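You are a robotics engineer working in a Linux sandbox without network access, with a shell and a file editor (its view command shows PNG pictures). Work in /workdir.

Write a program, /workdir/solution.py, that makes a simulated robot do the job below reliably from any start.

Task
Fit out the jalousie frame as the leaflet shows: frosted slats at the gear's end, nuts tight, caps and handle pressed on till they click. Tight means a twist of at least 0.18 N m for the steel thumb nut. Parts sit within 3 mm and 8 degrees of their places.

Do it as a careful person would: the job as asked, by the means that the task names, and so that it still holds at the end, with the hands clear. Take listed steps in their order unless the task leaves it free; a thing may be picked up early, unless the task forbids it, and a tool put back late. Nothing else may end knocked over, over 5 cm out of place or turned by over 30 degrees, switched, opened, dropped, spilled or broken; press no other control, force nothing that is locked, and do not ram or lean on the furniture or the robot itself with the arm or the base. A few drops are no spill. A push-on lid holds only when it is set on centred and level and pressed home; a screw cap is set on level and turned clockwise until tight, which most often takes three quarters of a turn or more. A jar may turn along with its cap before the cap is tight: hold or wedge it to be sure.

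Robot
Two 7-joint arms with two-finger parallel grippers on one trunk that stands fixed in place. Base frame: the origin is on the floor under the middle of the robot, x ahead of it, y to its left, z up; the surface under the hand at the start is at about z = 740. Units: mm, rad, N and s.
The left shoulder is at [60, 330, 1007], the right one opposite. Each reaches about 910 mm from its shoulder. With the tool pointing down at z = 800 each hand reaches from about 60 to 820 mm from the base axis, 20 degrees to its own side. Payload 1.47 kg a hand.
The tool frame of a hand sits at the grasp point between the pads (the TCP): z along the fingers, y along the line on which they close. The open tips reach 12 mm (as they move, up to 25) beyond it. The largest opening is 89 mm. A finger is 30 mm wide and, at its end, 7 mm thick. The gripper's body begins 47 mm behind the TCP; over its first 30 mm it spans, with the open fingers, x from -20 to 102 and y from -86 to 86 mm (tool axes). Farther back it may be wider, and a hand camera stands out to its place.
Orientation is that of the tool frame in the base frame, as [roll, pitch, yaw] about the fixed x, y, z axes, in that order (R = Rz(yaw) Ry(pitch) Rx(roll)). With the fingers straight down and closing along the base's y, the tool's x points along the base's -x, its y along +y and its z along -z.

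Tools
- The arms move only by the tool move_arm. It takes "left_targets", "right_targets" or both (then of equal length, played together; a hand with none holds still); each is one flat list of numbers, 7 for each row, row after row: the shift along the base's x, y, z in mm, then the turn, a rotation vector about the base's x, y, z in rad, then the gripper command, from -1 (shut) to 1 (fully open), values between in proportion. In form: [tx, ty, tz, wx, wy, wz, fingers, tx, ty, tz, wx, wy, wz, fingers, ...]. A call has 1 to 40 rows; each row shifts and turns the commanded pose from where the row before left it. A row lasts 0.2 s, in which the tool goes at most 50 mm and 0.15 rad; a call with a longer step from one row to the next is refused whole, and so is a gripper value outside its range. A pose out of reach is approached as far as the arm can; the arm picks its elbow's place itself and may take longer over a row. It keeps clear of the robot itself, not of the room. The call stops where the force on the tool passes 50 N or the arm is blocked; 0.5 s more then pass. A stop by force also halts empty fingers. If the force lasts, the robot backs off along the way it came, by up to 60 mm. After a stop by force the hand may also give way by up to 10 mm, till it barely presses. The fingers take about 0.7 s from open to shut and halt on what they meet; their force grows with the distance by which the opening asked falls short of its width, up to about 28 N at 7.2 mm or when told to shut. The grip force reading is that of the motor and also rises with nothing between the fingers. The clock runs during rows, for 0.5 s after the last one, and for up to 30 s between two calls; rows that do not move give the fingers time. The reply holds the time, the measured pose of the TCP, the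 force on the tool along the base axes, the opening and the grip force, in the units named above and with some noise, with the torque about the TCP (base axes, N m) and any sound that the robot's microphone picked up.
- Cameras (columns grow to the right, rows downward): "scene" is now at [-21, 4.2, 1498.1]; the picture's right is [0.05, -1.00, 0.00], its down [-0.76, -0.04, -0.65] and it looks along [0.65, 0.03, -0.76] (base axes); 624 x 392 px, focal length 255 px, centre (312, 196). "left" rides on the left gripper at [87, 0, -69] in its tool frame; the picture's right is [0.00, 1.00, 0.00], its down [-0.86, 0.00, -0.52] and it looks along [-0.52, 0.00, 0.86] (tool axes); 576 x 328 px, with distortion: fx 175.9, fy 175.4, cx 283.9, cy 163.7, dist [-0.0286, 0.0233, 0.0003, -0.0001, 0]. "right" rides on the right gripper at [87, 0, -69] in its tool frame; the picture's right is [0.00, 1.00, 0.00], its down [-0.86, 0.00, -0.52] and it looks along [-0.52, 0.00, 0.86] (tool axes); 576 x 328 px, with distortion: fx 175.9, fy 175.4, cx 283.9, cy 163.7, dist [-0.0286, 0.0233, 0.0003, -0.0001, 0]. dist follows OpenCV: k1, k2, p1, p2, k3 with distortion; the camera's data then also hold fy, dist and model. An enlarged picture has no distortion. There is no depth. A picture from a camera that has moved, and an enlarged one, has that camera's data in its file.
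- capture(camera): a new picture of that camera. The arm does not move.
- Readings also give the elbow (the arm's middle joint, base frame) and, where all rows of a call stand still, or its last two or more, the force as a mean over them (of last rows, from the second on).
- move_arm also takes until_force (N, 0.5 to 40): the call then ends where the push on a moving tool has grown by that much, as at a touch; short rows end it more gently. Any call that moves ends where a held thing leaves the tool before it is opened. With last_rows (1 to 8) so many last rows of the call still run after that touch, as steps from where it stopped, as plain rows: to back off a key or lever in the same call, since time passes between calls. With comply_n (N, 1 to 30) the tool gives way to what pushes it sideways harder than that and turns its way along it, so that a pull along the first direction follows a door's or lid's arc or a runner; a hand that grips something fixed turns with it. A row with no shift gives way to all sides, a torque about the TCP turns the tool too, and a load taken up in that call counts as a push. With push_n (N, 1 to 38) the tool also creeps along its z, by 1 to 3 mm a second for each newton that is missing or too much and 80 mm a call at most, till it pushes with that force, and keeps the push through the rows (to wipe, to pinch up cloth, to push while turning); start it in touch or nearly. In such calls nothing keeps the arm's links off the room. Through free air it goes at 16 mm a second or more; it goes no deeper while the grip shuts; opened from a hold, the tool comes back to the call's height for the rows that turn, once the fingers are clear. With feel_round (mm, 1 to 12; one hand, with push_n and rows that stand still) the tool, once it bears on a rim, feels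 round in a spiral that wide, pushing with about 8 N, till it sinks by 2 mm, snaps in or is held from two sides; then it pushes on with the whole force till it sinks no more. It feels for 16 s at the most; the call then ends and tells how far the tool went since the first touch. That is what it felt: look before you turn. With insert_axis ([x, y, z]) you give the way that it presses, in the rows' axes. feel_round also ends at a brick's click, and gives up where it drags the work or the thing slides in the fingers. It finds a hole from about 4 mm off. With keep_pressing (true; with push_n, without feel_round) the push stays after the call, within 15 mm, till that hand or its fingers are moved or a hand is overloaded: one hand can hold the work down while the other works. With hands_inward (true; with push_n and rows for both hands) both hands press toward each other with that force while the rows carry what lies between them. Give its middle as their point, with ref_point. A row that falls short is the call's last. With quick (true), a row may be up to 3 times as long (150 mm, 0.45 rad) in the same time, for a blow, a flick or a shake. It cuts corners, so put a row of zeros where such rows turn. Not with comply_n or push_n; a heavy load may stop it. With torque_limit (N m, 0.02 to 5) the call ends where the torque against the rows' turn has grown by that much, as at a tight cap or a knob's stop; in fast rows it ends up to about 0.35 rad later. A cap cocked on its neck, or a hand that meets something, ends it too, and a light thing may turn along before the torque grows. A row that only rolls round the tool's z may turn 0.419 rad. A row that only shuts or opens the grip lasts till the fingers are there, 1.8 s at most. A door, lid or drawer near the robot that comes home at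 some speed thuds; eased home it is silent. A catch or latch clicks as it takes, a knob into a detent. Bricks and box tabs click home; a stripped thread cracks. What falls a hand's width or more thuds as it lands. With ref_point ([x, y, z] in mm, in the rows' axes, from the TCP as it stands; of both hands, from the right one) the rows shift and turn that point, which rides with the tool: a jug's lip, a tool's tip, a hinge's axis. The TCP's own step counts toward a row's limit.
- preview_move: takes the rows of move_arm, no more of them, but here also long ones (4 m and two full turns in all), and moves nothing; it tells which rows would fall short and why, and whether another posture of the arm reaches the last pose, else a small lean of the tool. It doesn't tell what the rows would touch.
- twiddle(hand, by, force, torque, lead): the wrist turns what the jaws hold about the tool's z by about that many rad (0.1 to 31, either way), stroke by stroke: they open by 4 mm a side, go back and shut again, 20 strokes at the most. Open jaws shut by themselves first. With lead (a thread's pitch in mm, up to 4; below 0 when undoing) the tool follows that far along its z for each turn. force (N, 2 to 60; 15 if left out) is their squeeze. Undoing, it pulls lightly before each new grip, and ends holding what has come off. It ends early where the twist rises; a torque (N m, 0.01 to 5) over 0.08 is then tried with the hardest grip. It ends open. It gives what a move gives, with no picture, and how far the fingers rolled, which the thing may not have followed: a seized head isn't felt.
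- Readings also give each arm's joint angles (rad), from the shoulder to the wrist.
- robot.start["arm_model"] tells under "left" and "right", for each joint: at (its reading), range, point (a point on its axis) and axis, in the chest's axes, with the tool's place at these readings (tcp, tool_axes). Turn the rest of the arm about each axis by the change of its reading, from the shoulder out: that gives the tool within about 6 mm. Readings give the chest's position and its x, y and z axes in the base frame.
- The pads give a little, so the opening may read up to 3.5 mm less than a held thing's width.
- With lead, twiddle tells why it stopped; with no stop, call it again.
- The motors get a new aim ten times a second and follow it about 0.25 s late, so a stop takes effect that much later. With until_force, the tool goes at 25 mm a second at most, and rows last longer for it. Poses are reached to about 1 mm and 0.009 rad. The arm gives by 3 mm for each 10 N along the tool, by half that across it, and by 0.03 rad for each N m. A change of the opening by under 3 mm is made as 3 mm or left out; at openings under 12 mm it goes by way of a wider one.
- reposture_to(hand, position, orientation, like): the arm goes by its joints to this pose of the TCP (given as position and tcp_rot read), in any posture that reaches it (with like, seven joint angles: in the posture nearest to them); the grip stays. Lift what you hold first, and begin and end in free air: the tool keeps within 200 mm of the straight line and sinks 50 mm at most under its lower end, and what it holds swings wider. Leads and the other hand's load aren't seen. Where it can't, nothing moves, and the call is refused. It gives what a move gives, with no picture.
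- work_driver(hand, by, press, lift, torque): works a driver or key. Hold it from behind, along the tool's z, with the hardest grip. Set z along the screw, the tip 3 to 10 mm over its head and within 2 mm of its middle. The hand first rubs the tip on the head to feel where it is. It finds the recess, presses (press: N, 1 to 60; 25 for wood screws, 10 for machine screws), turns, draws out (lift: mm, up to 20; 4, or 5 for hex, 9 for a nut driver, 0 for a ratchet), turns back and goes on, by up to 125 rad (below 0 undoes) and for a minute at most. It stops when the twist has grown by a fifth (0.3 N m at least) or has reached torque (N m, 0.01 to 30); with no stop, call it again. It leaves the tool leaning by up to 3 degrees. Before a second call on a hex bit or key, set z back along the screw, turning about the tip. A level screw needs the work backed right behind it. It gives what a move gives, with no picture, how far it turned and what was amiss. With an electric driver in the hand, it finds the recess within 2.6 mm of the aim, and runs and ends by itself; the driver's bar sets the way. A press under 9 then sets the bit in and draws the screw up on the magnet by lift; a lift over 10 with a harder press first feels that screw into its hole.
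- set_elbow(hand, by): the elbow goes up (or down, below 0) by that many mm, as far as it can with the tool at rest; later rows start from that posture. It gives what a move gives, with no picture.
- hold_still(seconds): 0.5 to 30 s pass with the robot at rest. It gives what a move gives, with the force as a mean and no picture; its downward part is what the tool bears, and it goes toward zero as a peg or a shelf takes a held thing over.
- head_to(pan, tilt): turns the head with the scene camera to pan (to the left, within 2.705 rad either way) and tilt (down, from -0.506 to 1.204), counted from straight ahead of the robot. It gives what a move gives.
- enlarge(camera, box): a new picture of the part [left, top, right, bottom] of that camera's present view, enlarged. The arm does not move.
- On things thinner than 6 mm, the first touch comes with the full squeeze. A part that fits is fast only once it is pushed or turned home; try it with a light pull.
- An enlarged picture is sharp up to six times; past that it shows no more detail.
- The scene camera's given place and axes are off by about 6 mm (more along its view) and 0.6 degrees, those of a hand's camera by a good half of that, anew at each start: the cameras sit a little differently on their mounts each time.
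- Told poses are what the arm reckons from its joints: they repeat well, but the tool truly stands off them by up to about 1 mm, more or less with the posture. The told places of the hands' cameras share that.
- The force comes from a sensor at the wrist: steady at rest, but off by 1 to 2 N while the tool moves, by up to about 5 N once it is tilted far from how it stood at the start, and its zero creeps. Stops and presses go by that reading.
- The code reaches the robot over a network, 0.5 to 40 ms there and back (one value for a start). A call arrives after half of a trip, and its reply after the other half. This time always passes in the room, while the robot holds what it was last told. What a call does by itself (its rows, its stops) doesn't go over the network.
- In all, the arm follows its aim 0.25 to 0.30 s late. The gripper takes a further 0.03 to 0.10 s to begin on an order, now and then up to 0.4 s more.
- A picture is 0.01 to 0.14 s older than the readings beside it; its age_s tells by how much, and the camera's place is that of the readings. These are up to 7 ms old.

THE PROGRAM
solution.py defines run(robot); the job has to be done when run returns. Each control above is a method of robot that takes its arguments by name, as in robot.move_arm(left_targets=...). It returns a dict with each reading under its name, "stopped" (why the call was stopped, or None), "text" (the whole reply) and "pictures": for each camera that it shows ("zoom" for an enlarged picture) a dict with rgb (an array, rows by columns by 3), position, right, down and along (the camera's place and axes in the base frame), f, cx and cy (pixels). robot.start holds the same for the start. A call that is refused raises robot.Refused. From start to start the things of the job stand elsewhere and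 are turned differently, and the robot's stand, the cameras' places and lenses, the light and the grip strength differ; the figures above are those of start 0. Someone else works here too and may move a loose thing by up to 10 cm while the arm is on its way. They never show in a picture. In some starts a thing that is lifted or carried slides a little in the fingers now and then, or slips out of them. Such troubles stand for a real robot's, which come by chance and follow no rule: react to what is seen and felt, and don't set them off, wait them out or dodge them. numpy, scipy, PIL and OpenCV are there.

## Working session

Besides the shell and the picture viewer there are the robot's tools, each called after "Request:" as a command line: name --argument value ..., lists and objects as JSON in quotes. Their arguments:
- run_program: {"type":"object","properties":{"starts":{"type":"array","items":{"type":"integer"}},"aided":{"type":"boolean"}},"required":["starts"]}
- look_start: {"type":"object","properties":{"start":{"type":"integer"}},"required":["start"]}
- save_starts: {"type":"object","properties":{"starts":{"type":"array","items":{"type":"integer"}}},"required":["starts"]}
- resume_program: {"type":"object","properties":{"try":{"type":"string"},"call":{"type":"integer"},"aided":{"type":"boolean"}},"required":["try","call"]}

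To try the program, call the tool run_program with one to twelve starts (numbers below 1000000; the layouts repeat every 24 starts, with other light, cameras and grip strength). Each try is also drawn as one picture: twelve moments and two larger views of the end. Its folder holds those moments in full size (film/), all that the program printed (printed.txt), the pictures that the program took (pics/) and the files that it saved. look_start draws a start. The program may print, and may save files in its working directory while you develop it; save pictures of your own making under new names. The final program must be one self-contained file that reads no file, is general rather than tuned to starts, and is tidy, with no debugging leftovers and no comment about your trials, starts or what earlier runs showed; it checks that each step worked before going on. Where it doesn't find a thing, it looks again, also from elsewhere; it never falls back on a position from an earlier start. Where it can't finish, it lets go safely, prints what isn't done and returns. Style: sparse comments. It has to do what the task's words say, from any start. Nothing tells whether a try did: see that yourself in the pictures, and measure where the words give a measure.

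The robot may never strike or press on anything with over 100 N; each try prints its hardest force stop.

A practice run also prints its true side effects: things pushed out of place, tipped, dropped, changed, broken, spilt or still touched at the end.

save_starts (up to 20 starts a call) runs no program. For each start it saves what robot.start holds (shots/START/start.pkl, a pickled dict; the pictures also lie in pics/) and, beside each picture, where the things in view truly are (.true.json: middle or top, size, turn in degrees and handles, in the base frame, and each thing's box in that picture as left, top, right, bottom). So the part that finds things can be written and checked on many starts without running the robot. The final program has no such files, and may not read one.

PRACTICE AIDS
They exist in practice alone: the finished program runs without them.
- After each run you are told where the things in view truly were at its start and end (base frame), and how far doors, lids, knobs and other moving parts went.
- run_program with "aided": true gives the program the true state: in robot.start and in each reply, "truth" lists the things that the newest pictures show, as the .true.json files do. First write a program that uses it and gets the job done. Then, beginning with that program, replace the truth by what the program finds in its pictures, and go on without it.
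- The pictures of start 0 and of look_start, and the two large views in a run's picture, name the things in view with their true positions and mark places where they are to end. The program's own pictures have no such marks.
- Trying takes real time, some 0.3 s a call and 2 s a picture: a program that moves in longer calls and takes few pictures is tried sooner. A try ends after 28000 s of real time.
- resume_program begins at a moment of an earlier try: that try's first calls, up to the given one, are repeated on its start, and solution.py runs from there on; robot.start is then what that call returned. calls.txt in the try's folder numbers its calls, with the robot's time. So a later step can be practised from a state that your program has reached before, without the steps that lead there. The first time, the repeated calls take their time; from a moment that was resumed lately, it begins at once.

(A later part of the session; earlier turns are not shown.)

View /workdir/runs/034_start275/film.png

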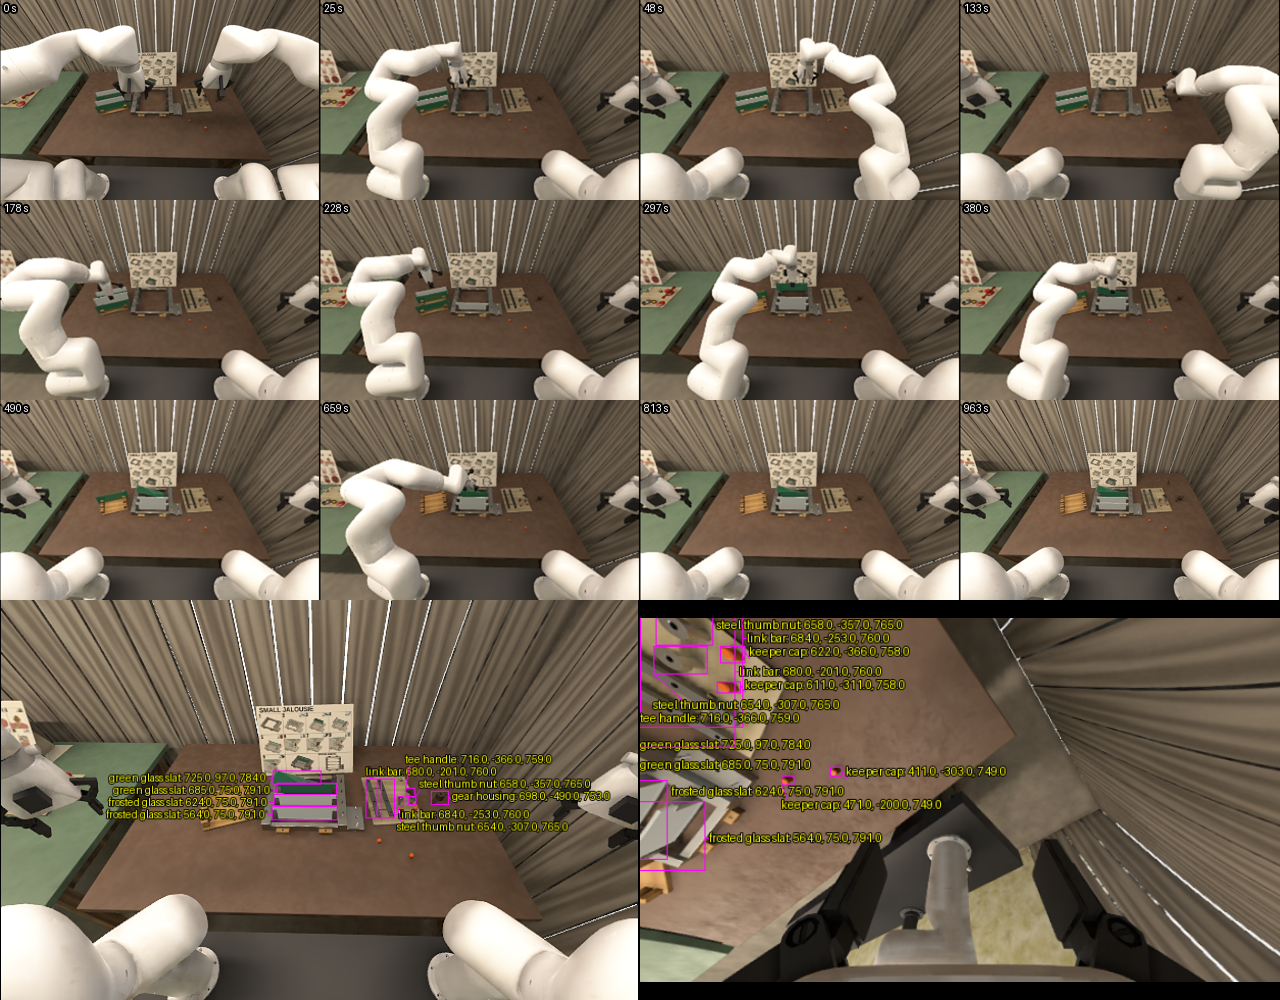

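```bash
cd /workdir && ls src dev && wc -l src/* && cat src/p6_job.py
```

```text
dev:
bench.py
cal.py
cal0.pkl
cal1.pkl
cal10.pkl
cal11.pkl
cal2.pkl
cal3.pkl
cal4.pkl
cal5.pkl
cal6.pkl
cal7.pkl
cal8.pkl
cal9.pkl
dimfit.py
ds.py
fit_big.py
fit_frame.py
fit_parts.py
frame_par.pkl
h_base.py
h_collect.py
h_drop.py
h_log.py
h_mech.py
h_mech2.py
h_rec.py
h_refuse.py
h_survey.py
kin.py
lg.sh
lib0.py
mont.py
pic.py
rec.py
src_022
src_024
src_026
src_033
strip.py
sub.py
t_all.py
t_bar.py
t_cal.py
t_chain.py
t_close.py
t_clut.py
t_col.py
t_cover.py
t_dims.py
t_ex.py
t_f2.py
t_fall.py
t_far.py
t_far2.py
t_farh.py
t_flip.py
t_fr.py
t_frame0.py
t_gain.py
t_gap.py
t_gap1.py
t_gap2.py
t_h.py
t_h2.py
t_ik.py
t_inv.py
t_leaf.py
t_list.py
t_marks.py
t_plan.py
t_s8.py
t_scan.py
t_seed.py
t_show.py
t_slat.py
t_slip.py
t_sp.py
t_spot.py
t_sv.py
t_svg.py
t_table.py
t_v.py
t_v2.py
t_view.py
t_when.py
t_where.py
t_worst.py
tri.py
truth0.json
truth1.json
truth10.json
truth11.json
truth12.json
truth13.json
truth14.json
truth15.json
truth16.json
truth17.json
truth18.json
truth19.json
truth2.json
truth3.json
truth4.json
truth5.json
truth6.json
truth7.json
truth8.json
truth9.json
unused.py
vis.py

src:
p1_geom.py
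p2_vision.py
p3_arm.py
p4_plan.py
p5_scene.py
p6_job.py
   351 src/p1_geom.py
   446 src/p2_vision.py
   207 src/p3_arm.py
   241 src/p4_plan.py
   326 src/p5_scene.py
   471 src/p6_job.py
  2042 total


# The job

# Heights over the table: of a part's middle when it is home, and of the top of what takes it.
SEATS = {'slat': 51.3, 'bar': 44.5, 'cap': 58, 'spindle': 36, 'housing': 33.5, 'nut': 41.3, 'handle': 65}
MOUTHS = {'slat': 72, 'bar': 62, 'cap': 62, 'spindle': 20, 'housing': 64, 'nut': 40, 'handle': 64}
LYING = {'cap': 90, 'nut': 76, 'spindle': 90, 'handle': 112}
# The tilts and rolls at which an overturned part, once let go, falls the better way.
TOPPLING = {'cap': [(105, 0), (115, 0), (122, 0)], 'nut': [(95, 0), (105, 0), (115, 0)], 'handle': [(125, 0), (140, 0)],
            'housing': [(15, 0), (25, 0), (30, 90), (45, 90), (58, 90), (68, 90)], 'bar': [(48, 0), (54, 0)]}
# Where a slat is passed from hand to hand.
OFFERED = pose([430, 0, 960], turn(-np.pi / 4 * EX) @ turn(-np.pi / 2 * EZ))
CLICKING = ('cap', 'handle')
THREAD, TIGHT, PRESS, HEAVY = 6.0, 0.3, 44, 4.2
PATIENCE = 24


class Seat:
    """A place on the frame, the arm that serves it and the part that is meant for it."""

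    def __init__(self, arm, kind, x, y):
        self.arm, self.kind, self.part, self.steps = arm, kind, None, 0
        self.X = pose([x, y, SEATS[kind]], turn((kind == 'handle') * np.pi / 2 * EZ))


class Job(Scene):
    def __init__(self, robot):
        super().__init__(robot)
        self.rack_pulled, (left, right) = False, self.arms
        self.seats = [Seat(left, 'slat', x, 0) for x in ROWS]
        self.seats += [Seat(arm, 'bar', 0, arm.sign * PIN_Y) for arm in (right, left)]
        self.seats += [Seat(arm, 'cap', x, arm.sign * PIN_Y) for arm in (right, left) for x in (90, -90)]
        gear = ('spindle', 0), ('housing', 0), ('nut', STUD_X), ('nut', -STUD_X), ('handle', 0)
        self.seats += [Seat(right, kind, GEAR[0] + x, GEAR[1]) for kind, x in gear]

    def take(self, arm, part, grasp, pick):
        """Grips a part, after a last look from just above."""
        points, up = self.obstacles(part), upward(pick.T) / upward(pick.T)[2]
        for height in part.top - TABLE - headroom(pick.T, grasp.width) + np.arange(30, 110, 8):
            hover = raised(arm, moved(pick.T, height * (up - EZ)), pick.T[2, 3] + height)
            if gap(hand_shape(round(arm.width)), hover, points) > 5:
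                break
        self.travel(arm, hover, pick.q)
        photo, others = arm.photo(part.place, 0.85 * SPANS[part.kind]), self.solids(part)
        X = refine(part.shape, part.X, [photo], [2, 2, 0.2], [0.005, 0.005, 0.03], (3, 2, 1.5, 1, 1), others)
        score = agreement(part.shape, X, [photo], others)
        self.dump('hover', [photo], near=part.X, X=X, kind=part.kind, score=score)
        self.note('hover', round(score, 2), X[:3, 3] - part.place, rotvec(X[:3, :3] @ part.X[:3, :3].T) / DEG)
        if score < 0.58 * part.score * 0.7 ** part.misses and photo.shows(part.points, others).mean() > 0.3:
            raise Trouble(f'the {part.kind} has moved')
        T, part.X = X @ inverse(part.X) @ pick.T, X
        arm.open_to(grasp.width + pick.slack)
        arm.tare = arm.force[2]
        stopped = arm.line(moved(T, (height - 24) * up), 12) or arm.line(T, 3, until_force=4)
        self.note('descent', stopped, arm.X[:3, 3] - T[:3, 3]) if stopped else None
        if not stopped or norm(arm.X[:3, 3] - T[:3, 3]) < 2.5:
            arm.open_to(0)
            self.note('grip', arm.width, grasp.width, arm.X[:3, 3] - T[:3, 3], arm.force)
            if -5 < arm.width - grasp.width < min(1 + grasp.width / 15, 3) and arm.width > 2.5:
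                arm.part, arm.grasp, arm.pick, arm.gripped = part, grasp, pick, min(arm.width, grasp.width)
                arm.hold = moved(inverse(grasp.tool), (T[:3, 3] - arm.X[:3, 3]) @ T[:3, :3] * [1, 0, 1])
                pick.T = arm.X
                return
            arm.open_to(grasp.width + pick.slack)
        part.failed.append(T)
        arm.line(hover, 10)
        raise Trouble(f'the {part.kind} was missed')

    def lift(self, arm):
        part, top = arm.part, arm.aim[2, 3] + 75
        part.fast, part.turned, part.handled = False, 0, part.handled + 1
        stopped = arm.shift((62 if self.inside(part.place) else 32) * upward(arm.aim) if part.slotted else 15 * EZ, 5)
        self.link.call('hold_still', seconds=0.5)
        self.note('load', round(arm.tare - arm.force[2], 1))
        if stopped or arm.tare - arm.force[2] > HEAVY or arm.line(raised(arm, arm.aim, top), 12):
            raise Trouble(f'the {part.kind} does not come free')
        part.lost = False

    def release(self, arm, slack):
        arm.part.X, arm.part = arm.X @ arm.hold, None
        arm.open_to(arm.grasp.width + slack)
        arm.shift(-22 * arm.aim[:3, 2], 8)
        arm.line(raised(arm, arm.aim, arm.aim[2, 3] + 38), 15)

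    def view(self, arm, kind, place):
        """A picture of a part at the hand. A slat shows its face only to the scene camera."""
        return self.overview(place, 420) if kind == 'slat' else arm.photo(place, SPANS[kind])

    def check_hold(self, arm):
        """Sees how the part really lies in the fingers. Returns the picture."""
        part, slat = arm.part, arm.part.kind == 'slat'
        photo = self.view(arm, part.kind, (arm.X @ arm.hold)[:3, 3] - 15 * EZ)
        T, others = arm.X, self.solids(part)
        X = moved(T @ arm.hold, self.frame_error(arm, photo) * slat)
        pads = out_of(X, arm.grasp.middle)
        level = np.c_[np.cross(T[:3, 1], upward(T)), T[:3, 1], upward(T)]
        twists = (0, *np.outer((-1, 1), (0.04, 0.08, 0.12, 0.17, 0.22, 0.28)).ravel()) if slat else (0, -0.15, 0.15)
        slides = list(itertools.product((0,), (0, 4, 9, 15, 21, 27, 33), twists))
        tried = []
        for along, sag, twist in slides + [(along, 0, 0) for along in (-12, -8, -4, 4, 8, 12)]:
            Q = turn(T[:3, 1] * twist)
            Y = pose(pads + Q @ (X[:3, 3] - pads) + level @ [along, 0, -sag], Q @ X[:3, :3])
            Y = refine(part.shape, Y, [photo], [1, 0.7, 2], [0.015, 0.06, 0.015], (4, 3, 2, 1.5, 1, 1), others,
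                       axes=level)
            tried.append((merit(part.kind, Y, [photo], others) - 0.04 * bool(along or sag or twist), Y))
        score, Y = best_first(tried)[0]
        shift, twist = Y[:3, 3] - X[:3, 3], rotvec(Y[:3, :3] @ X[:3, :3].T) @ T[:3, 1]
        self.note('held', round(score, 2), shift, round(twist / DEG, 1), arm.width)
        self.dump('held', [photo], T=T, X=X, Y=Y, kind=part.kind, score=score)
        twist *= abs(twist) > (0.7 if slat else 3) * DEG
        if slat:
            shift = level @ (shift @ level * [abs(shift @ level[:, 0]) > 2.2, 0, abs(shift[2]) > 2.2])
        if score > 0.3:
            arm.hold = inverse(T) @ pose((T @ arm.hold)[:3, 3] + shift, turn(T[:3, 1] * twist) @ X[:3, :3])
        return photo

    def frame_error(self, arm, photo):
        """How far the frame seems to lie from where this arm reckons it."""
        others = [(part.shape, arm.X @ arm.hold if part is arm.part else part.X) for part in self.parts]
        play = 2 if photo.lens is self.lens else 0.7
        F = refine(FRAME, arm.frame, [photo], [play, play, 0.1], [1e-4, 1e-4, 0.001], (3, 2.5, 2, 1.5, 1, 1), others)
        return (F[:3, 3] - arm.frame[:3, 3]) * [1, 1, 0]

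    def insert(self, arm, place):
        """Lowers the held part into its seat by feel."""
        kind, goal = arm.part.kind, place.T @ inverse(arm.grasp.tool)
        up, entry = goal[:3, 2], TABLE + MOUTHS[kind] - lowest(kind, goal)
        hover = raised(arm, place.T, place.T[2, 3] + entry + 22)
        self.travel(arm, hover, place.q)
        for _ in range(3):
            photo = self.check_hold(arm)
            error = self.frame_error(arm, arm.photo(goal[:3, 3], SPANS[kind]) if kind == 'slat' else photo)
            G = moved(goal, error)
            T = G @ inverse(arm.hold)
            left = lambda: ((arm.X @ arm.hold)[:3, 3] - G[:3, 3]) @ up
            enough = entry - 5 if kind in CLICKING else THREAD + 2.5 if kind == 'nut' else 3
            arm.line(moved(T, (entry + 3) * up), 5, wait=1)
            for stage in range(5):
                if stage in (2, 4):
                    arm.rows([np.zeros(6)] * 2, push_n=8, feel_round=3, insert_axis=(-up).tolist())
                else:
                    arm.shift(-(left() + 4) * up, 2 if left() > 20 else 1.2, until_force=4 if stage == 0 else 8)
                self.note('down', stage, error, (arm.X @ arm.hold)[:3, 3] - G[:3, 3], arm.force, arm.width)
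                if left() < enough:
                    return
            arm.shift((entry + 4 - left()) * up, 4)
            arm.line(hover, 6)
        raise Trouble(f'the {kind} does not go in')

    def tighten(self, arm):
        """Runs the held nut down. One that binds early is cocked, and is undone again."""
        nut = arm.part
        for _ in range(4):
            reply = self.link.call('twiddle', hand=arm.side, by=15, force=15, torque=TIGHT, lead=1.0)
            nut.turned += reply['fingers rolled']
            self.note('twiddle', nut.turned, arm.X[:3, 3], reply['stopped'])
            if reply['stopped']:
                break
        if 'torque' in (reply['stopped'] or ''):
            nut.fast = (arm.X @ arm.hold)[2, 3] < TABLE + SEATS['nut'] + THREAD / 2 + 1
            if not nut.fast:
                self.link.call('twiddle', hand=arm.side, by=-min(nut.turned + 4, 31), force=30, lead=-1.0)
        arm.aim = arm.X

    def poise(self, arm, part, shunned=()):
        """Holds the shut fingertips over a part, not in a pose that has failed. Returns the pose that touches it."""
        top = np.r_[part.place[:2], part.points[norm((part.points - part.place)[:, :2]) < 30, 2].max()]
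        leans = [(pointing(yaw * DEG, lean * DEG), min(lean * 1.3, 13))
                 for yaw in range(0, 360, 15) for lean in range(0, 56, 5)]
        T = np.array([pose(top - R @ [-side, 0, tip_reach(0)], R) for R, side in leans])
        costs = 3 * strain(arm, T, 0) + sum(5 * (T[:, :3, 0] @ U[:3, 0] > 0.8) for U in shunned)
        push = Planner(self.obstacles(part)).cheapest(arm, costs, T, 0, (2,))
        if not push:
            raise Trouble(f'there is no way to reach the {part.kind}')
        arm.open_to(0)
        self.travel(arm, raised(arm, push.T, push.T[2, 3] + 32), push.q)
        arm.line(moved(push.T, 8 * EZ), 12, wait=3)
        self.note('press', push.T[:3, 2], push.T[:3, 0], arm.stretch(push.T))
        return push.T

    def press(self, arm, part, shunned):
        T = self.poise(arm, part, shunned)
        part.fast = arm.bear_down(PRESS, T[2, 3] - 9)
        arm.line(moved(T, 12 * EZ), 5)
        arm.line(raised(arm, arm.aim, arm.aim[2, 3] + 40), 20)
        arm.open_to(50)
        return T

    def nudge(self, arm, part):
        """Drags a part that can't be gripped toward free room, with the fingertips on its top."""
        points = self.obstacles(part)
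        points, inward = points[points[:, 2] > lowest(part.kind, part.X) + 2], unit(arm.shoulder - part.place)
        room = lambda way: sum(min(gap(part.shape, moved(part.X, d * way), points), d) for d in (6, 12, 20, 30))
        way = max(around(EZ, 16), key=lambda way: room(way) + 4 * way @ inward)
        self.poise(arm, part)
        arm.shift(-20 * EZ, 1, until_force=4)
        start = arm.X[:3, 3]
        arm.shift(30 * way, 2, until_force=12)
        self.note('nudge', way, arm.X[:3, 3] - start, arm.force)
        part.X, part.handled = moved(part.X, 0.7 * (arm.X[:3, 3] - start)), part.handled + 1
        arm.line(raised(arm, arm.aim, arm.aim[2, 3] + 60), 10)

    def inspect(self, arm, part, G):
        """Sees where a part is that should be at G."""
        if norm(arm.X[:3, 3] - G[:3, 3]) < 170:
            photo, others = self.view(arm, part.kind, G[:3, 3]), self.solids(part)
            error, play = self.frame_error(arm, photo), [0.15, 0.15 + (part.kind == 'slat'), 2]
            fits = [refine(part.shape, moved(G, error + rise * EZ), [photo], play, [0.01, 0.01, 0.03], (2, 1.5, 1, 1),
                           others) for rise in (0, 3, 6, 10)]
            score, X = best_first([(merit(part.kind, X, [photo], others), moved(X, -error)) for X in fits])[0]
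            self.dump('check', [photo], G=G, X=X, kind=part.kind, score=score)
            self.note('check', round(score, 2), X[:3, 3] - G[:3, 3], rotvec(X[:3, :3] @ G[:3, :3].T) / DEG)
            if score > SURE and abs(X[2, 3] - G[2, 3]) < (4 if part.kind in CLICKING and not part.fast else 2.2):
                part.X = X
                return
        self.examine(arm, part)

    def secure(self, arm, part, G):
        """Checks a part at its seat and presses it on if it is to click. Tells whether it is home."""
        pressed = []
        while True:
            self.inspect(arm, part, G)
            aside, rise, twist = part.off(G)
            if aside > 2.9 or rise > 7 or twist > 6 * DEG:
                return False
            if part.kind not in CLICKING or part.fast or len(pressed) == 3:
                return rise < 2.8 and (part.fast or part.kind not in CLICKING + ('nut',))
            pressed.append(self.press(arm, part, pressed))

    def set_down(self, arm, place):
        goal = place.T @ inverse(arm.grasp.tool)
        self.travel(arm, raised(arm, place.T, place.T[2, 3] + 40), place.q)
        self.check_hold(arm)
        T = goal @ inverse(arm.hold)
        arm.line(moved(T, 6 * EZ), 10, wait=1)
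        arm.line(moved(T, -5 * EZ), 1, until_force=2.5)
        self.note('set down', arm.X[:3, 3] - T[:3, 3])
        self.release(arm, place.slack)

    def patch(self, part, arms):
        """A free spot on the table within easy reach of the arms."""
        points, room = self.obstacles(part)[:, :2], 150 if part.kind in LONG else 100
        spots = [out_of(self.frame, np.array([x, y, 0]))[:2]
                 for x in range(-300, 0, 20) for y in range(-560, 400, 20) if x < -180 or abs(y) > 200]
        effort = lambda p: max(abs(norm(p - arm.shoulder[:2]) - 520) + abs(p[1] - arm.shoulder[1]) / 4 for arm in arms)
        return max(spots, key=lambda p: min(norm(points - p).min(), room) - effort(p) / 5)

    def rests(self, planner, part, mover, fitter, goals):
        """Lists of goals (cost, pose) on the table from which the fitter can go on, the best list first."""
        kind, patch = part.kind, self.patch(part, self.arms if part.kind == 'slat' else (mover, fitter))

        def turned(tilt, roll=0, drop=0):
            yaws = range(0, 360 if tilt % 180 else 1 if kind in ROUND else 180, 30)
            return [(drop, laid(kind, patch, turn(a * DEG * EZ) @ tilted(tilt, roll), TABLE + drop)) for a in yaws]

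        def onward(poses, goals, steepest):
            plans = [(planner.plan(fitter, Part(kind, X), goals, steepest), X) for _, X in poses]
            return [(found[0], X) for found, X in plans if found]

        if goals and kind != 'slat':
            # When a cap is stood up, the fingertips meet the table just before it does.
            upright = turned(0) + turned(0, drop=3) * (kind == 'cap')
            if kind != 'spindle' or part.tilt < 0.3:
                yield upright if kind in ROUND else onward(upright, goals, STEEPEST[kind])
            if kind in LYING and kind != 'nut':
                yield onward(turned(LYING[kind]), goals, STEEPEST[kind])
            if kind in ('cap', 'nut'):
                yield onward(turned(LYING[kind]), upright, 180)
            if kind in TOPPLING and part.tilt > (0.7 if kind in STEADY else 2.4):
                yield [(rank, X) for rank, way in enumerate(TOPPLING[kind]) for _, X in turned(*way)]
        if not part.slotted and (not goals or norm(patch - part.place[:2]) > 60):
            yield turned(*min(RESTING[kind][kind == 'slat':], key=lambda rest: abs(rest[0] * DEG - part.tilt)))

    def choose(self, part, fitter, mover, goals):
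        """An arm, its plan that takes the part to a goal or else nearer to that, and whether it does the first."""
        planner = Planner(self.obstacles(part))
        found = goals and mover is fitter and planner.plan(fitter, part, goals, STEEPEST[part.kind])
        if found:
            return fitter, found, True
        # One of the skews lines a lying part up with the frame.
        heading = np.arctan2(*(part.X[:3, 2] @ self.frame[:3, :3])[1::-1]) / DEG
        choices = [(0,)] + [np.arange(-30, 46, 15) - heading % 15] * (part.kind not in LONG)
        for arm in (mover, self.other(mover)):
            for rests in filter(None, self.rests(planner, part, arm, fitter, goals)):
                for skews in choices:
                    found = planner.plan(arm, part, rests, skews=skews)
                    if found:
                        return arm, found, False
        return mover, None, False

    def pull_rack(self, arm, slats):
        """Draws the rack a little nearer by its nearest slat."""
        slat = min(slats, key=lambda part: norm(part.place - arm.shoulder))
        self.examine(arm, slat)
        found = Planner(self.obstacles(slat)).plan(arm, slat, [(0, slat.X)], 20)
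        if self.rack_pulled or not found:
            raise Trouble('a slat is out of reach')
        self.take(arm, slat, *found[1:3])
        self.rack_pulled, before = True, arm.X[:3, 3]
        arm.shift(38 * slat.X[:3, 0] * np.sign(into(slat.X, arm.shoulder)[0]), 2, until_force=25)
        shift = (arm.X[:3, 3] - before) * [0.9, 0.9, 0]
        self.note('pulled', shift, arm.force)
        self.fixtures['rack'] = RACK, moved(self.fixtures['rack'][1], shift)
        for part in slats:
            part.X = moved(part.X, shift)
        self.release(arm, found[2].slack)

    def offer(self, slat, goals):
        """Has the right hand hold a fallen slat up by its edges. Returns the left hand's plan for it, or None."""
        found = Planner(self.obstacles(slat)).plan(self.right, slat, [(0, OFFERED)])
        if found:
            _, grasp, pick, place = found
            self.note('offer', grasp.middle, grasp.width, pick.T[:3, 2], place.T[:3, 0])
            self.park(self.left)
            self.take(self.right, slat, grasp, pick)
            self.lift(self.right)
            self.travel(self.right, place.T, place.q)
            X = self.right.X @ self.right.hold
            slat.X = X @ pose(R=turn(np.pi * EX * (X[2, 2] < 0)))
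            self.waiting = [(shape, moved(Y, margin * EX)) for shape, Y in self.right.bulk() for margin in (-20, 20)]
            found = Planner(self.obstacles(slat)).plan(self.left, slat, goals, STEEPEST['slat'])
            if not found:
                raise Trouble('the slat cannot be handed over')
        return found

    def advance(self, arm, part, goals):
        """Takes a part to its seat, or else lays it ready for that. With no goals it is only cleared away."""
        kind, mover = part.kind, self.nearer(part, arm)
        self.examine(mover, part)
        mover, found, final = self.choose(part, arm, mover, goals)
        offered = kind == 'slat' and goals and not final and not part.slotted and self.offer(part, goals)
        if offered:
            found, final, mover = offered, True, arm
        if not found:
            return self.make_room(mover, part, goals)
        _, grasp, pick, place = found
        self.note('plan', kind, mover.side, 'final' if final else 'stage', 'cost %.1f leans %.0f/%.0f w %d slack %d/%d' % (found[0], angle(pick.T[:3, 2], -EZ) / DEG, angle(place.T[:3, 2], -EZ) / DEG, grasp.width, pick.slack, place.slack), into(grasp.tool, grasp.middle), grasp.middle, place.T[:3, 3], place.T[:3, 2])
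        if not offered:
            self.park(self.other(mover))
        self.take(mover, part, grasp, pick)
        if not final:
            self.lift(mover)
            return self.set_down(mover, place)
        may_hold = kind in CLICKING + ('nut',) and not part.fast and part.off(goals[0][1])[0] < 3
        if offered:
            self.waiting = []
            self.release(self.right, 10)
            self.park(self.right)
            self.insert(arm, place)
        elif may_hold and arm.shift(4 * EZ, 0.5, until_force=4):
            # It resists a light pull, so it has already taken hold on its seat.
            part.fast = kind in CLICKING
        else:
            self.lift(arm)
            clicks = self.link.clicks
            self.insert(arm, place)
            part.fast = kind in CLICKING and self.link.clicks > clicks
        if kind == 'nut':
            self.tighten(arm)
        self.release(arm, place.slack)

    def take_out(self, slat):
        """Puts a slat from the frame back into the rack, to be fitted anew."""
        rack, parts = self.fixtures['rack'][1], [(part.shape, part.X) for part in self.parts]
        photo = self.look(self.left, rack[:3, 3], (-30, 0, 280), 450)
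        rack = refine(RACK, rack, [photo], [4, 4, 0.1], [1e-3, 1e-3, 0.03], (6, 4, 3, 2, 1.5), parts)
        self.note('take out', rack[:3, 3] - self.fixtures['rack'][1][:3, 3], agreement(RACK, rack, [photo]))
        self.fixtures['rack'], self.rack_pulled, slat.fitted = (RACK, rack), True, False
        self.advance(self.left, slat, [(0, rack @ pose(place)) for kind, _, place in STORES if kind == 'slat'])

    def make_room(self, arm, part, goals):
        """Does something about a part that can't be gripped as it lies."""
        apart = lambda other: gap(other.shape, other.X, part.points, 90)
        loose = [p for p in self.parts if not p.fitted and p.slotted == part.slotted]
        crowd = [p for p in loose if p is not part and apart(p) < 90]
        walls = [p for p in self.parts if p.slotted and self.inside(p.place) and apart(p) < 75]
        if part.slotted:
            self.pull_rack(arm, loose)
        elif walls and 'rack' in self.fixtures and self.inside(part.place, 122) and part.place[2] < TABLE + 25:
            part.misses = 0
            self.take_out(min(walls, key=lambda p: apart(p) + p.place[0] / 2))
        elif crowd and goals and not part.lost:
            self.advance(arm, min(crowd, key=apart), None)
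        else:
            self.nudge(arm, part)

    def recover(self):
        """Frees the hands after a mishap. What is still held goes back to where it was taken."""
        self.waiting = []
        for arm in self.arms:
            arm.aim, arm.gripped, part = arm.X, 0, arm.part
            if part:
                if arm.width > 2.5 and free_room(arm, arm.joints, self.obstacles(part)) > 8:
                    with contextlib.suppress(Trouble):
                        self.travel(arm, raised(arm, arm.pick.T, arm.pick.T[2, 3] + 65), arm.pick.q)
                        arm.line(moved(arm.pick.T, 50 * EZ), 5)
                    arm.shift((TABLE - lowest(part.kind, arm.X @ arm.hold) - 3) * EZ, 2, until_force=4)
                fell, carried = arm.width < 2.5, norm(arm.X[:3, 3] - arm.pick.T[:3, 3]) > 30
                self.release(arm, 8)
                if fell:
                    part.X = laid(part.kind, part.place, part.X[:3, :3], self.heights(part.points).max())
                if fell and carried:
                    self.dropped.add(part.kind)
                    if part.kind in LONG:
                        self.lose(part)

    def fetch(self, kind, frosted, G):
        """The loose part to use for the seat G."""
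        for _ in range(2):
            if self.lacks(kind):
                self.search()
            loose = [p for p in self.parts if p.kind == kind and p.frosted == frosted and not p.fitted]
            if loose:
                return min(loose, key=lambda p: norm(p.place - G[:3, 3]) + 300 * p.tilt + 999 * (p.score < SURE))
            self.doubts.clear()
            self.parts = [p for p in self.parts if p.fitted or p.kind != kind]
        raise Trouble(f'the {kind} is nowhere to be seen')

    def work_on(self, seat):
        """Takes one step toward filling a seat."""
        arm, kind, G = seat.arm, seat.kind, seat.arm.frame @ seat.X
        goals = [(0, G)]
        if kind == 'slat':
            # At the edge of reach a slat may go in leaning.
            mouth = moved(G, (TABLE + MOUTHS[kind] - 6 - G[2, 3]) * EZ)
            goals += [(3 + a, mouth @ pose(R=turn(-a * DEG * EY)) @ pose([0, 0, 27.5])) for a in (2, 4, 6, 8)]
        if seat.part not in self.parts:
            seat.part = self.fetch(kind, kind == 'slat' and seat.X[0, 3] < 0, G)
        part = seat.part
        strays = [p for p in self.parts if p is not part and not p.fitted and not p.slotted and p.misses < 3
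                  and (gap(FINE[kind], G, p.points) < 10 or self.inside(p.place))]
        busy = (strays + [part])[0]
        try:
            if strays:
                self.advance(self.right, busy, None)
            elif part.off(G)[0] < 15 and self.secure(arm, part, G):
                part.X, part.fitted = G, True
            else:
                self.advance(arm, part, goals)
        except Trouble as trouble:
            print(f'Trying again: {trouble}.')
            busy.misses += 1
            self.recover()
            if busy.misses % 2 == 0 or busy not in self.parts:
                self.search()

    def open_seats(self):
        return [seat for seat in self.seats if not (seat.part and seat.part.fitted)]


def run(robot):
    job = Job(robot)
    try:
        job.get_bearings()
        job.search()
        while job.open_seats():
            seat = job.open_seats()[0]
            job.note('=====', seat.arm.side, seat.kind, *seat.X[:2, 3]) if not seat.steps else None
            seat.steps += 1
            if seat.steps > PATIENCE:
                raise Trouble(f'the {seat.kind} could not be fitted')
            job.work_on(seat)
        print('The jalousie is fitted out.')
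    except Trouble as trouble:
        print(f'Stopped: {trouble}. Not done: {", ".join(seat.kind for seat in job.open_seats())}.')
    with contextlib.suppress(Trouble):
        job.recover()
    for arm in job.arms:
        with contextlib.suppress(Trouble):
            job.park(arm)
```

```bash
cd /workdir && cat src/p5_scene.py
```

```text
# Moving about and finding things

SPANS = {'slat': 430, 'bar': 380, 'housing': 190, 'cap': 140, 'spindle': 150, 'nut': 140, 'handle': 150}
LIKELY, SURE, CERTAIN = 0.2, 0.45, 0.55
# The part of the table that is searched, seen from the frame.
BENCH_MIDDLE, BENCH_HALF = np.array([-15.0, -20, 0]), np.array([410, 680])
# Where a rack and a board hold the long parts.
STORES = [('slat', 'rack', (x, 0, 49.5)) for x in SLOTS] + [('bar', 'board', (0, y, 20.5)) for y in (26, 78)]


class Scene:
    """The robot and what it knows of the things on the table."""

    def __init__(self, robot):
        self.link = Link(robot)
        self.arms = self.left, self.right = Arm(self.link, 'left'), Arm(self.link, 'right')
        self.head, self.optics, self.lens = *camera_of(robot.start['pictures']['scene']), Lens()
        self.fixtures, self.parts, self.doubts, self.dropped, self.waiting = {}, [], [], set(), []

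    @property
    def frame(self):
        return self.fixtures['frame'][1]

    def inside(self, place, half=(140, 160)):
        return (np.abs(into(self.frame, place)[:2]) < half).all()

    def other(self, arm):
        return self.right if arm is self.left else self.left

    def solids(self, without=None):
        return [*self.fixtures.values(), *self.waiting] + [(p.shape, p.X) for p in self.parts if p is not without]

    def obstacles(self, without=None):
        return np.vstack([out_of(X, shape.cloud()) for shape, X in self.solids(without)] + [np.zeros(3)])

    def heights(self, P):
        """The height of what stands firm under each point."""
        z = np.full(len(P), TABLE)
        for shape, X in list(self.fixtures.values()) + [(part.shape, part.X) for part in self.parts if part.fitted]:
            q = into(X, P)[:, :2]
            for lo, hi in shape.boxes if shape is not LEAFLET else ():
                z = np.maximum(z, (X[2, 3] + hi[2]) * ((q > lo[:2]) & (q < hi[:2])).all(1))
            for x, y, _, top, r in shape.rods:
                z = np.maximum(z, (X[2, 3] + top) * (norm(q - (x, y)) < r) * (r > 10))
        return z

    def travel(self, arm, T, q):
        """Takes the tool to T, over whatever stands in between."""
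        points, home = self.obstacles(arm.part), arm.solve(arm.home)
        for z, by_home in ((870, False), (910, False), (960, False), (1030, False), (1030, True)):
            A, B = raised(arm, arm.aim, z), raised(arm, T, z)
            qa, qb = arm.solve(A, arm.joints) if z > arm.aim[2, 3] else arm.joints, arm.solve(B, q)
            stops = [qa, home, qb] if by_home else [qa, qb]
            if qa is not None and qb is not None and all(passable(arm, a, b, points) for a, b in zip(stops, stops[1:])):
                break
        else:
            raise Trouble('there is no free way')
        stopped = (z > arm.aim[2, 3] and arm.line(A) or by_home and arm.jump(arm.home, home)
                   or arm.jump(B, qb) or z > T[2, 3] and arm.line(T, 15))
        if stopped:
            raise Trouble(stopped)

    def park(self, arm):
        if norm(arm.X[:3, 3] - arm.home[:3, 3]) > 20:
            try:
                self.travel(arm, arm.home, arm.solve(arm.home))
            except Trouble:
                # With no way known to be free, the arm feels its way.
                if any(arm.line(X, 10, until_force=15) for X in (raised(arm, arm.aim, 1000), arm.home)):
                    raise

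    def overview(self, target, span):
        """A scene picture about span mm wide."""
        picture = self.link.enlarge('scene', self.optics, into(self.head, np.array(target, float)), span)
        return Photo(picture, self.lens, self.left.bulk() + self.right.bulk())

    def look(self, arm, target, offset, span, yaws=(0, -40, 40, -90, 90, -140, 140)):
        """A hand picture about span mm wide, from about offset (outward, leftward, up) of the target."""
        self.park(self.other(arm))
        if arm.width < 80:
            arm.open_to(89)
        out = unit((target - arm.shoulder) * [1, 1, 0])
        start = target + offset[0] * out + offset[1] * np.cross(EZ, out) + offset[2] * EZ
        if self.inside(target, 122) and target[2] < TABLE + 30:
            # Between the slats the sight is free only along them.
            start = target + offset[1] * self.frame[:3, 1] + offset[2] * EZ
        points, options = self.obstacles(), []
        for back, up, yaw, lean in itertools.product(range(0, 281, 40), (0, 40, 90), yaws, (31, 15, 0, 45, -15)):
            eye = start - back * out + up * EZ
            R = pointing(np.arctan2(out[1], out[0]) + yaw * DEG, lean * DEG)
            T, ray = pose(eye - R @ LENS_AT, R), unit(target - eye) @ R
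            if arm.stretch(T) < 630 and abs(ray[1]) < 0.6 and -0.62 < ray[0] < 0.1:
                options.append((back / 40 + up / 40 + abs(yaw - yaws[0]) / 60 + 2 * angle(ray, LENS_ALONG), T))
        for _, T in sorted(options, key=lambda o: o[0])[:150]:
            q = posture(arm, T, points)
            if q is not None and free_room(arm, q, points) > 28:
                self.travel(arm, T, q)
                return arm.photo(target, span)
        raise Trouble('there is no place to look from')

    def find_frame(self):
        for span in (1050, 1500, 800):
            photo = self.overview([700, 50, 800], span)
            turns = [(turn(yaw * DEG * EZ), TABLE) for yaw in np.arange(-12, 13, 1.5)]
            F = Sheet([photo], [670, 40, 775], span / 5, 3, 300).search(BARE_FRAME, turns)[0][1]
            F = refine(BARE_FRAME, F, [photo], [8, 8, 0.1], [0.01, 0.01, 0.05], (9, 6, 4, 3))
            if agreement(BARE_FRAME, F, [photo]) > 0.25:
                self.fixtures['frame'] = FRAME, pose(F[:3, 3], turn(rotvec(F[:3, :3]) * EZ))
                self.find_leaflet(photo)
                return photo
        raise Trouble('the frame is not to be seen')

    def find_leaflet(self, photo):
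        leans = [(self.frame[:3, :3] @ turn(yaw * DEG * EZ) @ turn(0.5 * EY), TABLE) for yaw in range(-20, 21, 2)]
        sheet = Sheet([photo], out_of(self.frame, 210 * EX), [60, 120], 3, 620)
        X = sheet.search(LEAFLET, leans)[0][1]
        self.fixtures['leaflet'] = LEAFLET, refine(LEAFLET, X, [photo], [8, 8, 0.5], 0.03, (9, 6, 4, 3))

    def calibrate(self, arm, height):
        """Finds the frame as this arm reckons it, and how its camera sits. Tells whether that worked."""
        middle, photos = out_of(self.frame, np.array([0, 15.0 * arm.sign, 35])), []
        for offset, yaws in (((0, 0, 30), (0,)), ((-110, 0, 0), (140, 110, 90)), ((-110, 0, 0), (-140, -110, -90)),
                             ((-60, 120, -10), (60, 30)), ((-60, -120, -10), (-60, -30))):
            with contextlib.suppress(Trouble):
                photos.append(self.look(arm, middle, offset + height * EZ, 620, yaws))
        if len(photos) < 3:
            return False
        arm.lens.error[:] = 0
        turns = [(turn(yaw * DEG * EZ) @ self.frame[:3, :3], TABLE) for yaw in range(-3, 4)]
        F = Sheet(photos[:1], self.frame[:3, 3] + 35 * EZ, 30, 2, 300).search(BARE_FRAME, turns)[0][1]
        for shape, reaches in ((BARE_FRAME, (14, 12, 9, 7, 5, 4)), (FRAME, (3, 3, 2, 2, 2, 2))):
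            F = refine(shape, F, photos, [10, 10, 0.3], [1e-4, 1e-4, 0.03], reaches, lens=arm.lens)
        arm.frame = F
        arm.lens.balance(photos, F)
        self.note('calibrate', arm.side, agreement(FRAME, F, photos), F[:3, 3], arm.lens.error, arm.lens.grey)
        return agreement(FRAME, F, photos) > 0.5

    def get_bearings(self):
        """Finds the frame, and by it the errors of the three cameras."""
        for arm in self.arms:
            self.park(arm)
        photo = self.find_frame()
        for arm in self.arms:
            if not any(self.calibrate(arm, height) for height in (260, 220, 310)):
                raise Trouble(f'the {arm.side} camera does not make out the frame')
        seen, F = self.frame, self.right.frame
        self.fixtures['frame'] = FRAME, F
        self.lens.error[3:] = rotvec(swing(into(photo.told, seen[:3, 3]), into(photo.told, F[:3, 3])))
        refine(BARE_FRAME, F, [photo], 0.1, 1e-4, (12, 9, 7, 5, 4, 3, 3), lens=self.lens)
        self.lens.balance([photo], F)
        self.find_leaflet(photo)

    def lacks(self, kind, score=SURE):
        return sum(part.kind == kind and part.score > score for part in self.parts) < COUNTS[kind]

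    def doubt(self, kind, place):
        """How often such a part was looked for here in vain."""
        return sum(k == kind and norm((P - place)[:2]) < 20 for k, P in self.doubts)

    def possible(self, part, solids):
        on_bench = (np.abs(into(self.frame, part.place) - BENCH_MIDDLE)[:2] < BENCH_HALF + 15).all()
        floats = lowest(part.kind, part.X) > np.median(self.heights(part.points)) + 10
        clashes = any(runs_into(part.kind, part.X, shape, X) for shape, X in solids if shape is not FINE['spindle'])
        return on_bench and not clashes and (part.kind in LONG or part.handled or not floats)

    def identify(self, kind, photos, near, within):
        """Lists a part of this kind near a pose, if it explains the picture better than what is listed."""
        photos = squarest(photos, near[:3, 3])
        blockers = list(self.fixtures.values()) + [(p.shape, p.X) for p in self.parts if p.fitted or p.bulky]
        score, X = pinpoint(kind, photos, near, self.heights, blockers, kind in self.dropped, within)
        part = Part(kind, X, score * 0.5 ** self.doubt(kind, X[:3, 3]))
        if kind == 'slat':
            frosted_lost = any(p.lost and p.frosted for p in self.parts)
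            part.frosted = frosted(X, photos, blockers) if part.slotted else frosted_lost
        else:
            part.score *= min(1, photos[0].shows(part.points, blockers).mean() / 0.6)
        if kind == 'nut':
            part.score *= min(0.6 + 1.5 * max(novelty(X, photos), novelty(near, photos)), 1.15)
        twins = [p for p in self.parts if (runs_into(kind, X, p.shape, p.X) or runs_into(p.kind, p.X, part.shape, X))
                 and not (p.fitted and p.kind == 'spindle')]
        beaten = any(p.fitted or p.score >= part.score for p in twins)
        self.note('  identify', kind, round(score, 2), round(part.score, 2), X[:3, 3], round(part.tilt / DEG), part.frosted, beaten)
        if part.score > LIKELY and not beaten and self.possible(part, self.fixtures.values()):
            self.parts = [p for p in self.parts if p not in twins] + [part]
            spare = sorted((p for p in self.parts if p.kind == kind), key=lambda p: -p.score)[COUNTS[kind]:]
            self.parts = [p for p in self.parts if p not in spare]

    def find_fixtures(self, photos, middle, half):
        """Finds the board and the rack, unless they are still where they were."""
        blockers = [self.fixtures['frame'], self.fixtures['leaflet']]
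        filled = SLOTS * (not any(part.kind == 'slat' and part.fitted for part in self.parts))
        for name, shape, model in (('board', BOARD, BOARD), ('rack', RACK, rack_shape(3, filled))):
            if name not in self.fixtures or agreement(model, self.fixtures[name][1], photos, blockers) < SURE:
                score, X = locate(model, photos, middle, half, blockers)
                self.note('fixture', name, round(score, 2), X[:3, 3], rotvec(X[:3, :3])[2] / DEG)
                if score > SURE:
                    self.fixtures[name] = shape, X

    def scan(self, photos, middle, half, on_frame=False):
        """Lists the missing parts that pictures from one viewpoint show in an area."""
        for kind, name, place in STORES:
            if name in self.fixtures and self.lacks(kind):
                near = self.fixtures[name][1] @ pose(place)
                if all(norm(part.place - near[:3, 3]) > 25 for part in self.parts):
                    self.identify(kind, photos, near, 12 * (kind == 'bar'))
        known = lambda: [(BOARD_TRIM if shape is BOARD else shape, X) for shape, X in self.fixtures.values()
                         if shape is not FRAME or not on_frame] + [
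                            (part.shape, part.X) for part in self.parts if part.score > CERTAIN or part.bulky]
        for kind in filter(self.lacks, {'bar'} | {part.kind for part in self.parts if part.lost}):
            sheet = Sheet(photos, middle + 10 * EZ, half, 1.6, 130, known())
            for _, X in distinct(sheet.search(FINE[kind], attitudes(kind, TABLE, kind in self.dropped), 3), 10, 20):
                if self.lacks(kind):
                    self.identify(kind, photos, self.landed(X, sheet.eye), 25)
        sheet = Sheet(photos, middle, half, 1.5, 0, known())
        for _, place in sheet.clutter()[:80]:
            near = self.landed(pose(place), sheet.eye)
            ray = np.array([along_ray(near, sheet.eye, near[2, 3] + z)[:3, 3] for z in range(-12, 48, 4)])
            if all(gap(part.shape, part.X, ray) > 12 for part in self.parts if part.score > CERTAIN):
                patch = near[:3, 3] + np.mgrid[-20:21:2, -20:21:2, 0:1].reshape(3, -1).T
                rgb = colours(patch, squarest(photos, near[:3, 3]), known())
                for kind in COUNTS:
                    if kind not in LONG and self.lacks(kind, CERTAIN) and hues(kind, rgb).mean() > 0.03:
                        self.identify(kind, photos, near, 45 if kind == 'housing' else 32)

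    def landed(self, X, eye):
        """X moved along the line of sight to just above what lies below."""
        ray = np.array([along_ray(X, eye, TABLE + z)[:3, 3] for z in range(84, 11, -2)])
        return pose(ray[np.argmax(ray[:, 2] < self.heights(ray) + 13)], X[:3, :3])

    def nearer(self, part, arm):
        """The arm, unless the part lies beyond it."""
        near = norm((part.place - arm.shoulder)[:2]) < 740 or part.place[1] * arm.sign > 0
        return arm if near else self.other(arm)

    def confirm(self):
        """Takes a close look at the doubtful parts. Tells whether all of them are real."""
        count = len(self.parts)
        for part in [p for p in self.parts if p.score < CERTAIN and not p.slotted and not p.lost]:
            with contextlib.suppress(Trouble):
                self.examine(self.nearer(part, self.right), part)
        return len(self.parts) == count

    def lose(self, part):
        """Strikes a part off the list. A long one that has been handled stays, to be hunted for."""
        if part.kind in LONG and (part.handled or part.lost):
            part.lost, part.score = True, SURE
        else:
            self.parts.remove(part)

    def survey(self):
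        """Brings the list of parts up to date with the scene camera."""
        for arm in self.arms:
            self.park(arm)
        middle, half = out_of(self.frame, BENCH_MIDDLE), BENCH_HALF
        tiles = [self.overview(middle + [x, y, 0], 520) for x in (-290, -10, 270) for y in (-500, -165, 170, 505)]
        self.find_fixtures(tiles, middle, half)
        tiles += [self.overview(X[:3, 3], 520) for shape, X in self.fixtures.values() if shape in (BOARD, RACK)]

        def gone(part):
            tile, others = squarest(tiles, part.place), self.solids(part)
            return tile[0].shows(part.points, others).mean() > 0.4 and merit(part.kind, part.X, tile, others) < 0.25

        for part in [p for p in self.parts if not p.fitted and gone(p)]:
            self.lose(part)
        for _ in range(3):
            self.scan(tiles, middle, half)
            self.note('survey', *['\n      %s %.2f %s t%.0f %s' % (p.kind, p.score, p.place, p.tilt / DEG, 'F' * p.frosted)
                                  for p in self.parts if not p.fitted])
            if self.confirm():
                break

    def search(self):
        """Surveys the table. For what is still missing, the hand cameras sweep it."""
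        self.survey()
        spots = [(out_of(self.frame, x * EX + y * EY), 380) for x in (-280, -40, 200) for y in (-480, -160, 160, 480)]
        spots += [(out_of(self.frame, x * EX), 270) for x in (-30, 30)]
        last = self.doubts[-1][1] if self.doubts else self.frame[:3, 3]
        for spot, height in sorted(spots, key=lambda s: norm(s[0] - last)):
            if any(map(self.lacks, COUNTS)):
                with contextlib.suppress(Trouble):
                    photo = self.look(self.left if spot[1] > 0 else self.right, spot, (-20, 0, height), 620)
                    if len(self.fixtures) < 4:
                        self.find_fixtures([photo], spot, 230)
                    self.scan([photo], spot, 230, on_frame=True)
                    self.confirm()

    def hunt(self, arm, part):
        """Looks for a long part round the place where it fell."""
        found = [(0.3, part.X)]
        pairs = [((0, side, 330), (-110, -side, 320)) for side in (90, -90)] + [((0, 0, 380), (-200, 0, 300))]
        for offsets in pairs:
            photos = [self.look(arm, found[0][1][:3, 3], offset, 600) for offset in offsets]
            found = best_first(found + fallen(part.kind, photos, found[0][1][:3, 3], self.solids(part)))
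            self.dump('hunt', photos, near=part.X, X=found[0][1], kind=part.kind, score=found[0][0], part=self.parts.index(part))
            self.note('hunt', round(found[0][0], 2), found[0][1][:3, 3], found[0][1][:3, 2])
            if found[0][0] > CERTAIN:
                break
        part.X = found[0][1]

    def examine(self, arm, part):
        """Finds a part's exact pose from two close pictures, or strikes it off the list."""
        kind, doubt = part.kind, self.doubt(part.kind, part.place)
        if part.lost and part.score < CERTAIN:
            self.hunt(arm, part)
        side = (110 if part.place[1] < arm.shoulder[1] else -110) * (-1) ** (doubt + part.misses)
        photos = [self.look(arm, part.place, offset, SPANS[kind])
                  for offset in ((-10 - 60 * (doubt % 3), 0, 230), (-50, side, 220))]
        others = self.solids(part)
        for photo in photos * part.lost:
            photo.erase(others)
        part.score, X = pinpoint(kind, photos, part.X, self.heights, others, kind in self.dropped, 26 * (not part.lost))
        self.dump('examine', photos, near=part.X, X=X, kind=kind, score=part.score, part=self.parts.index(part))
        self.note('examine', kind, round(part.score, 2), X[:3, 3], X[:3, 3] - part.place, round(angle(X[:3, 2], EZ) / DEG, 1))
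        before, part.X = part.X, X @ pose(R=turn(np.pi * EX * (kind in LONG and X[2, 2] < 0)))
        if (part.score < (0.33 if doubt or part.handled else 0.4) or not self.possible(part, others)
                or part.slotted and not part.handled and frosted(X, photos, others) != part.frosted):
            part.X = before
            self.doubts.append((None if part.handled else kind, part.place))
            # Slats in the rack move together.
            racked = part.slotted and not part.handled
            for p in [p for p in self.parts if p is part or racked and p.slotted and not p.fitted]:
                self.lose(p)
            raise Trouble(f'the {kind} is not where it was')
        part.score = max(part.score, CERTAIN + 0.01)
```

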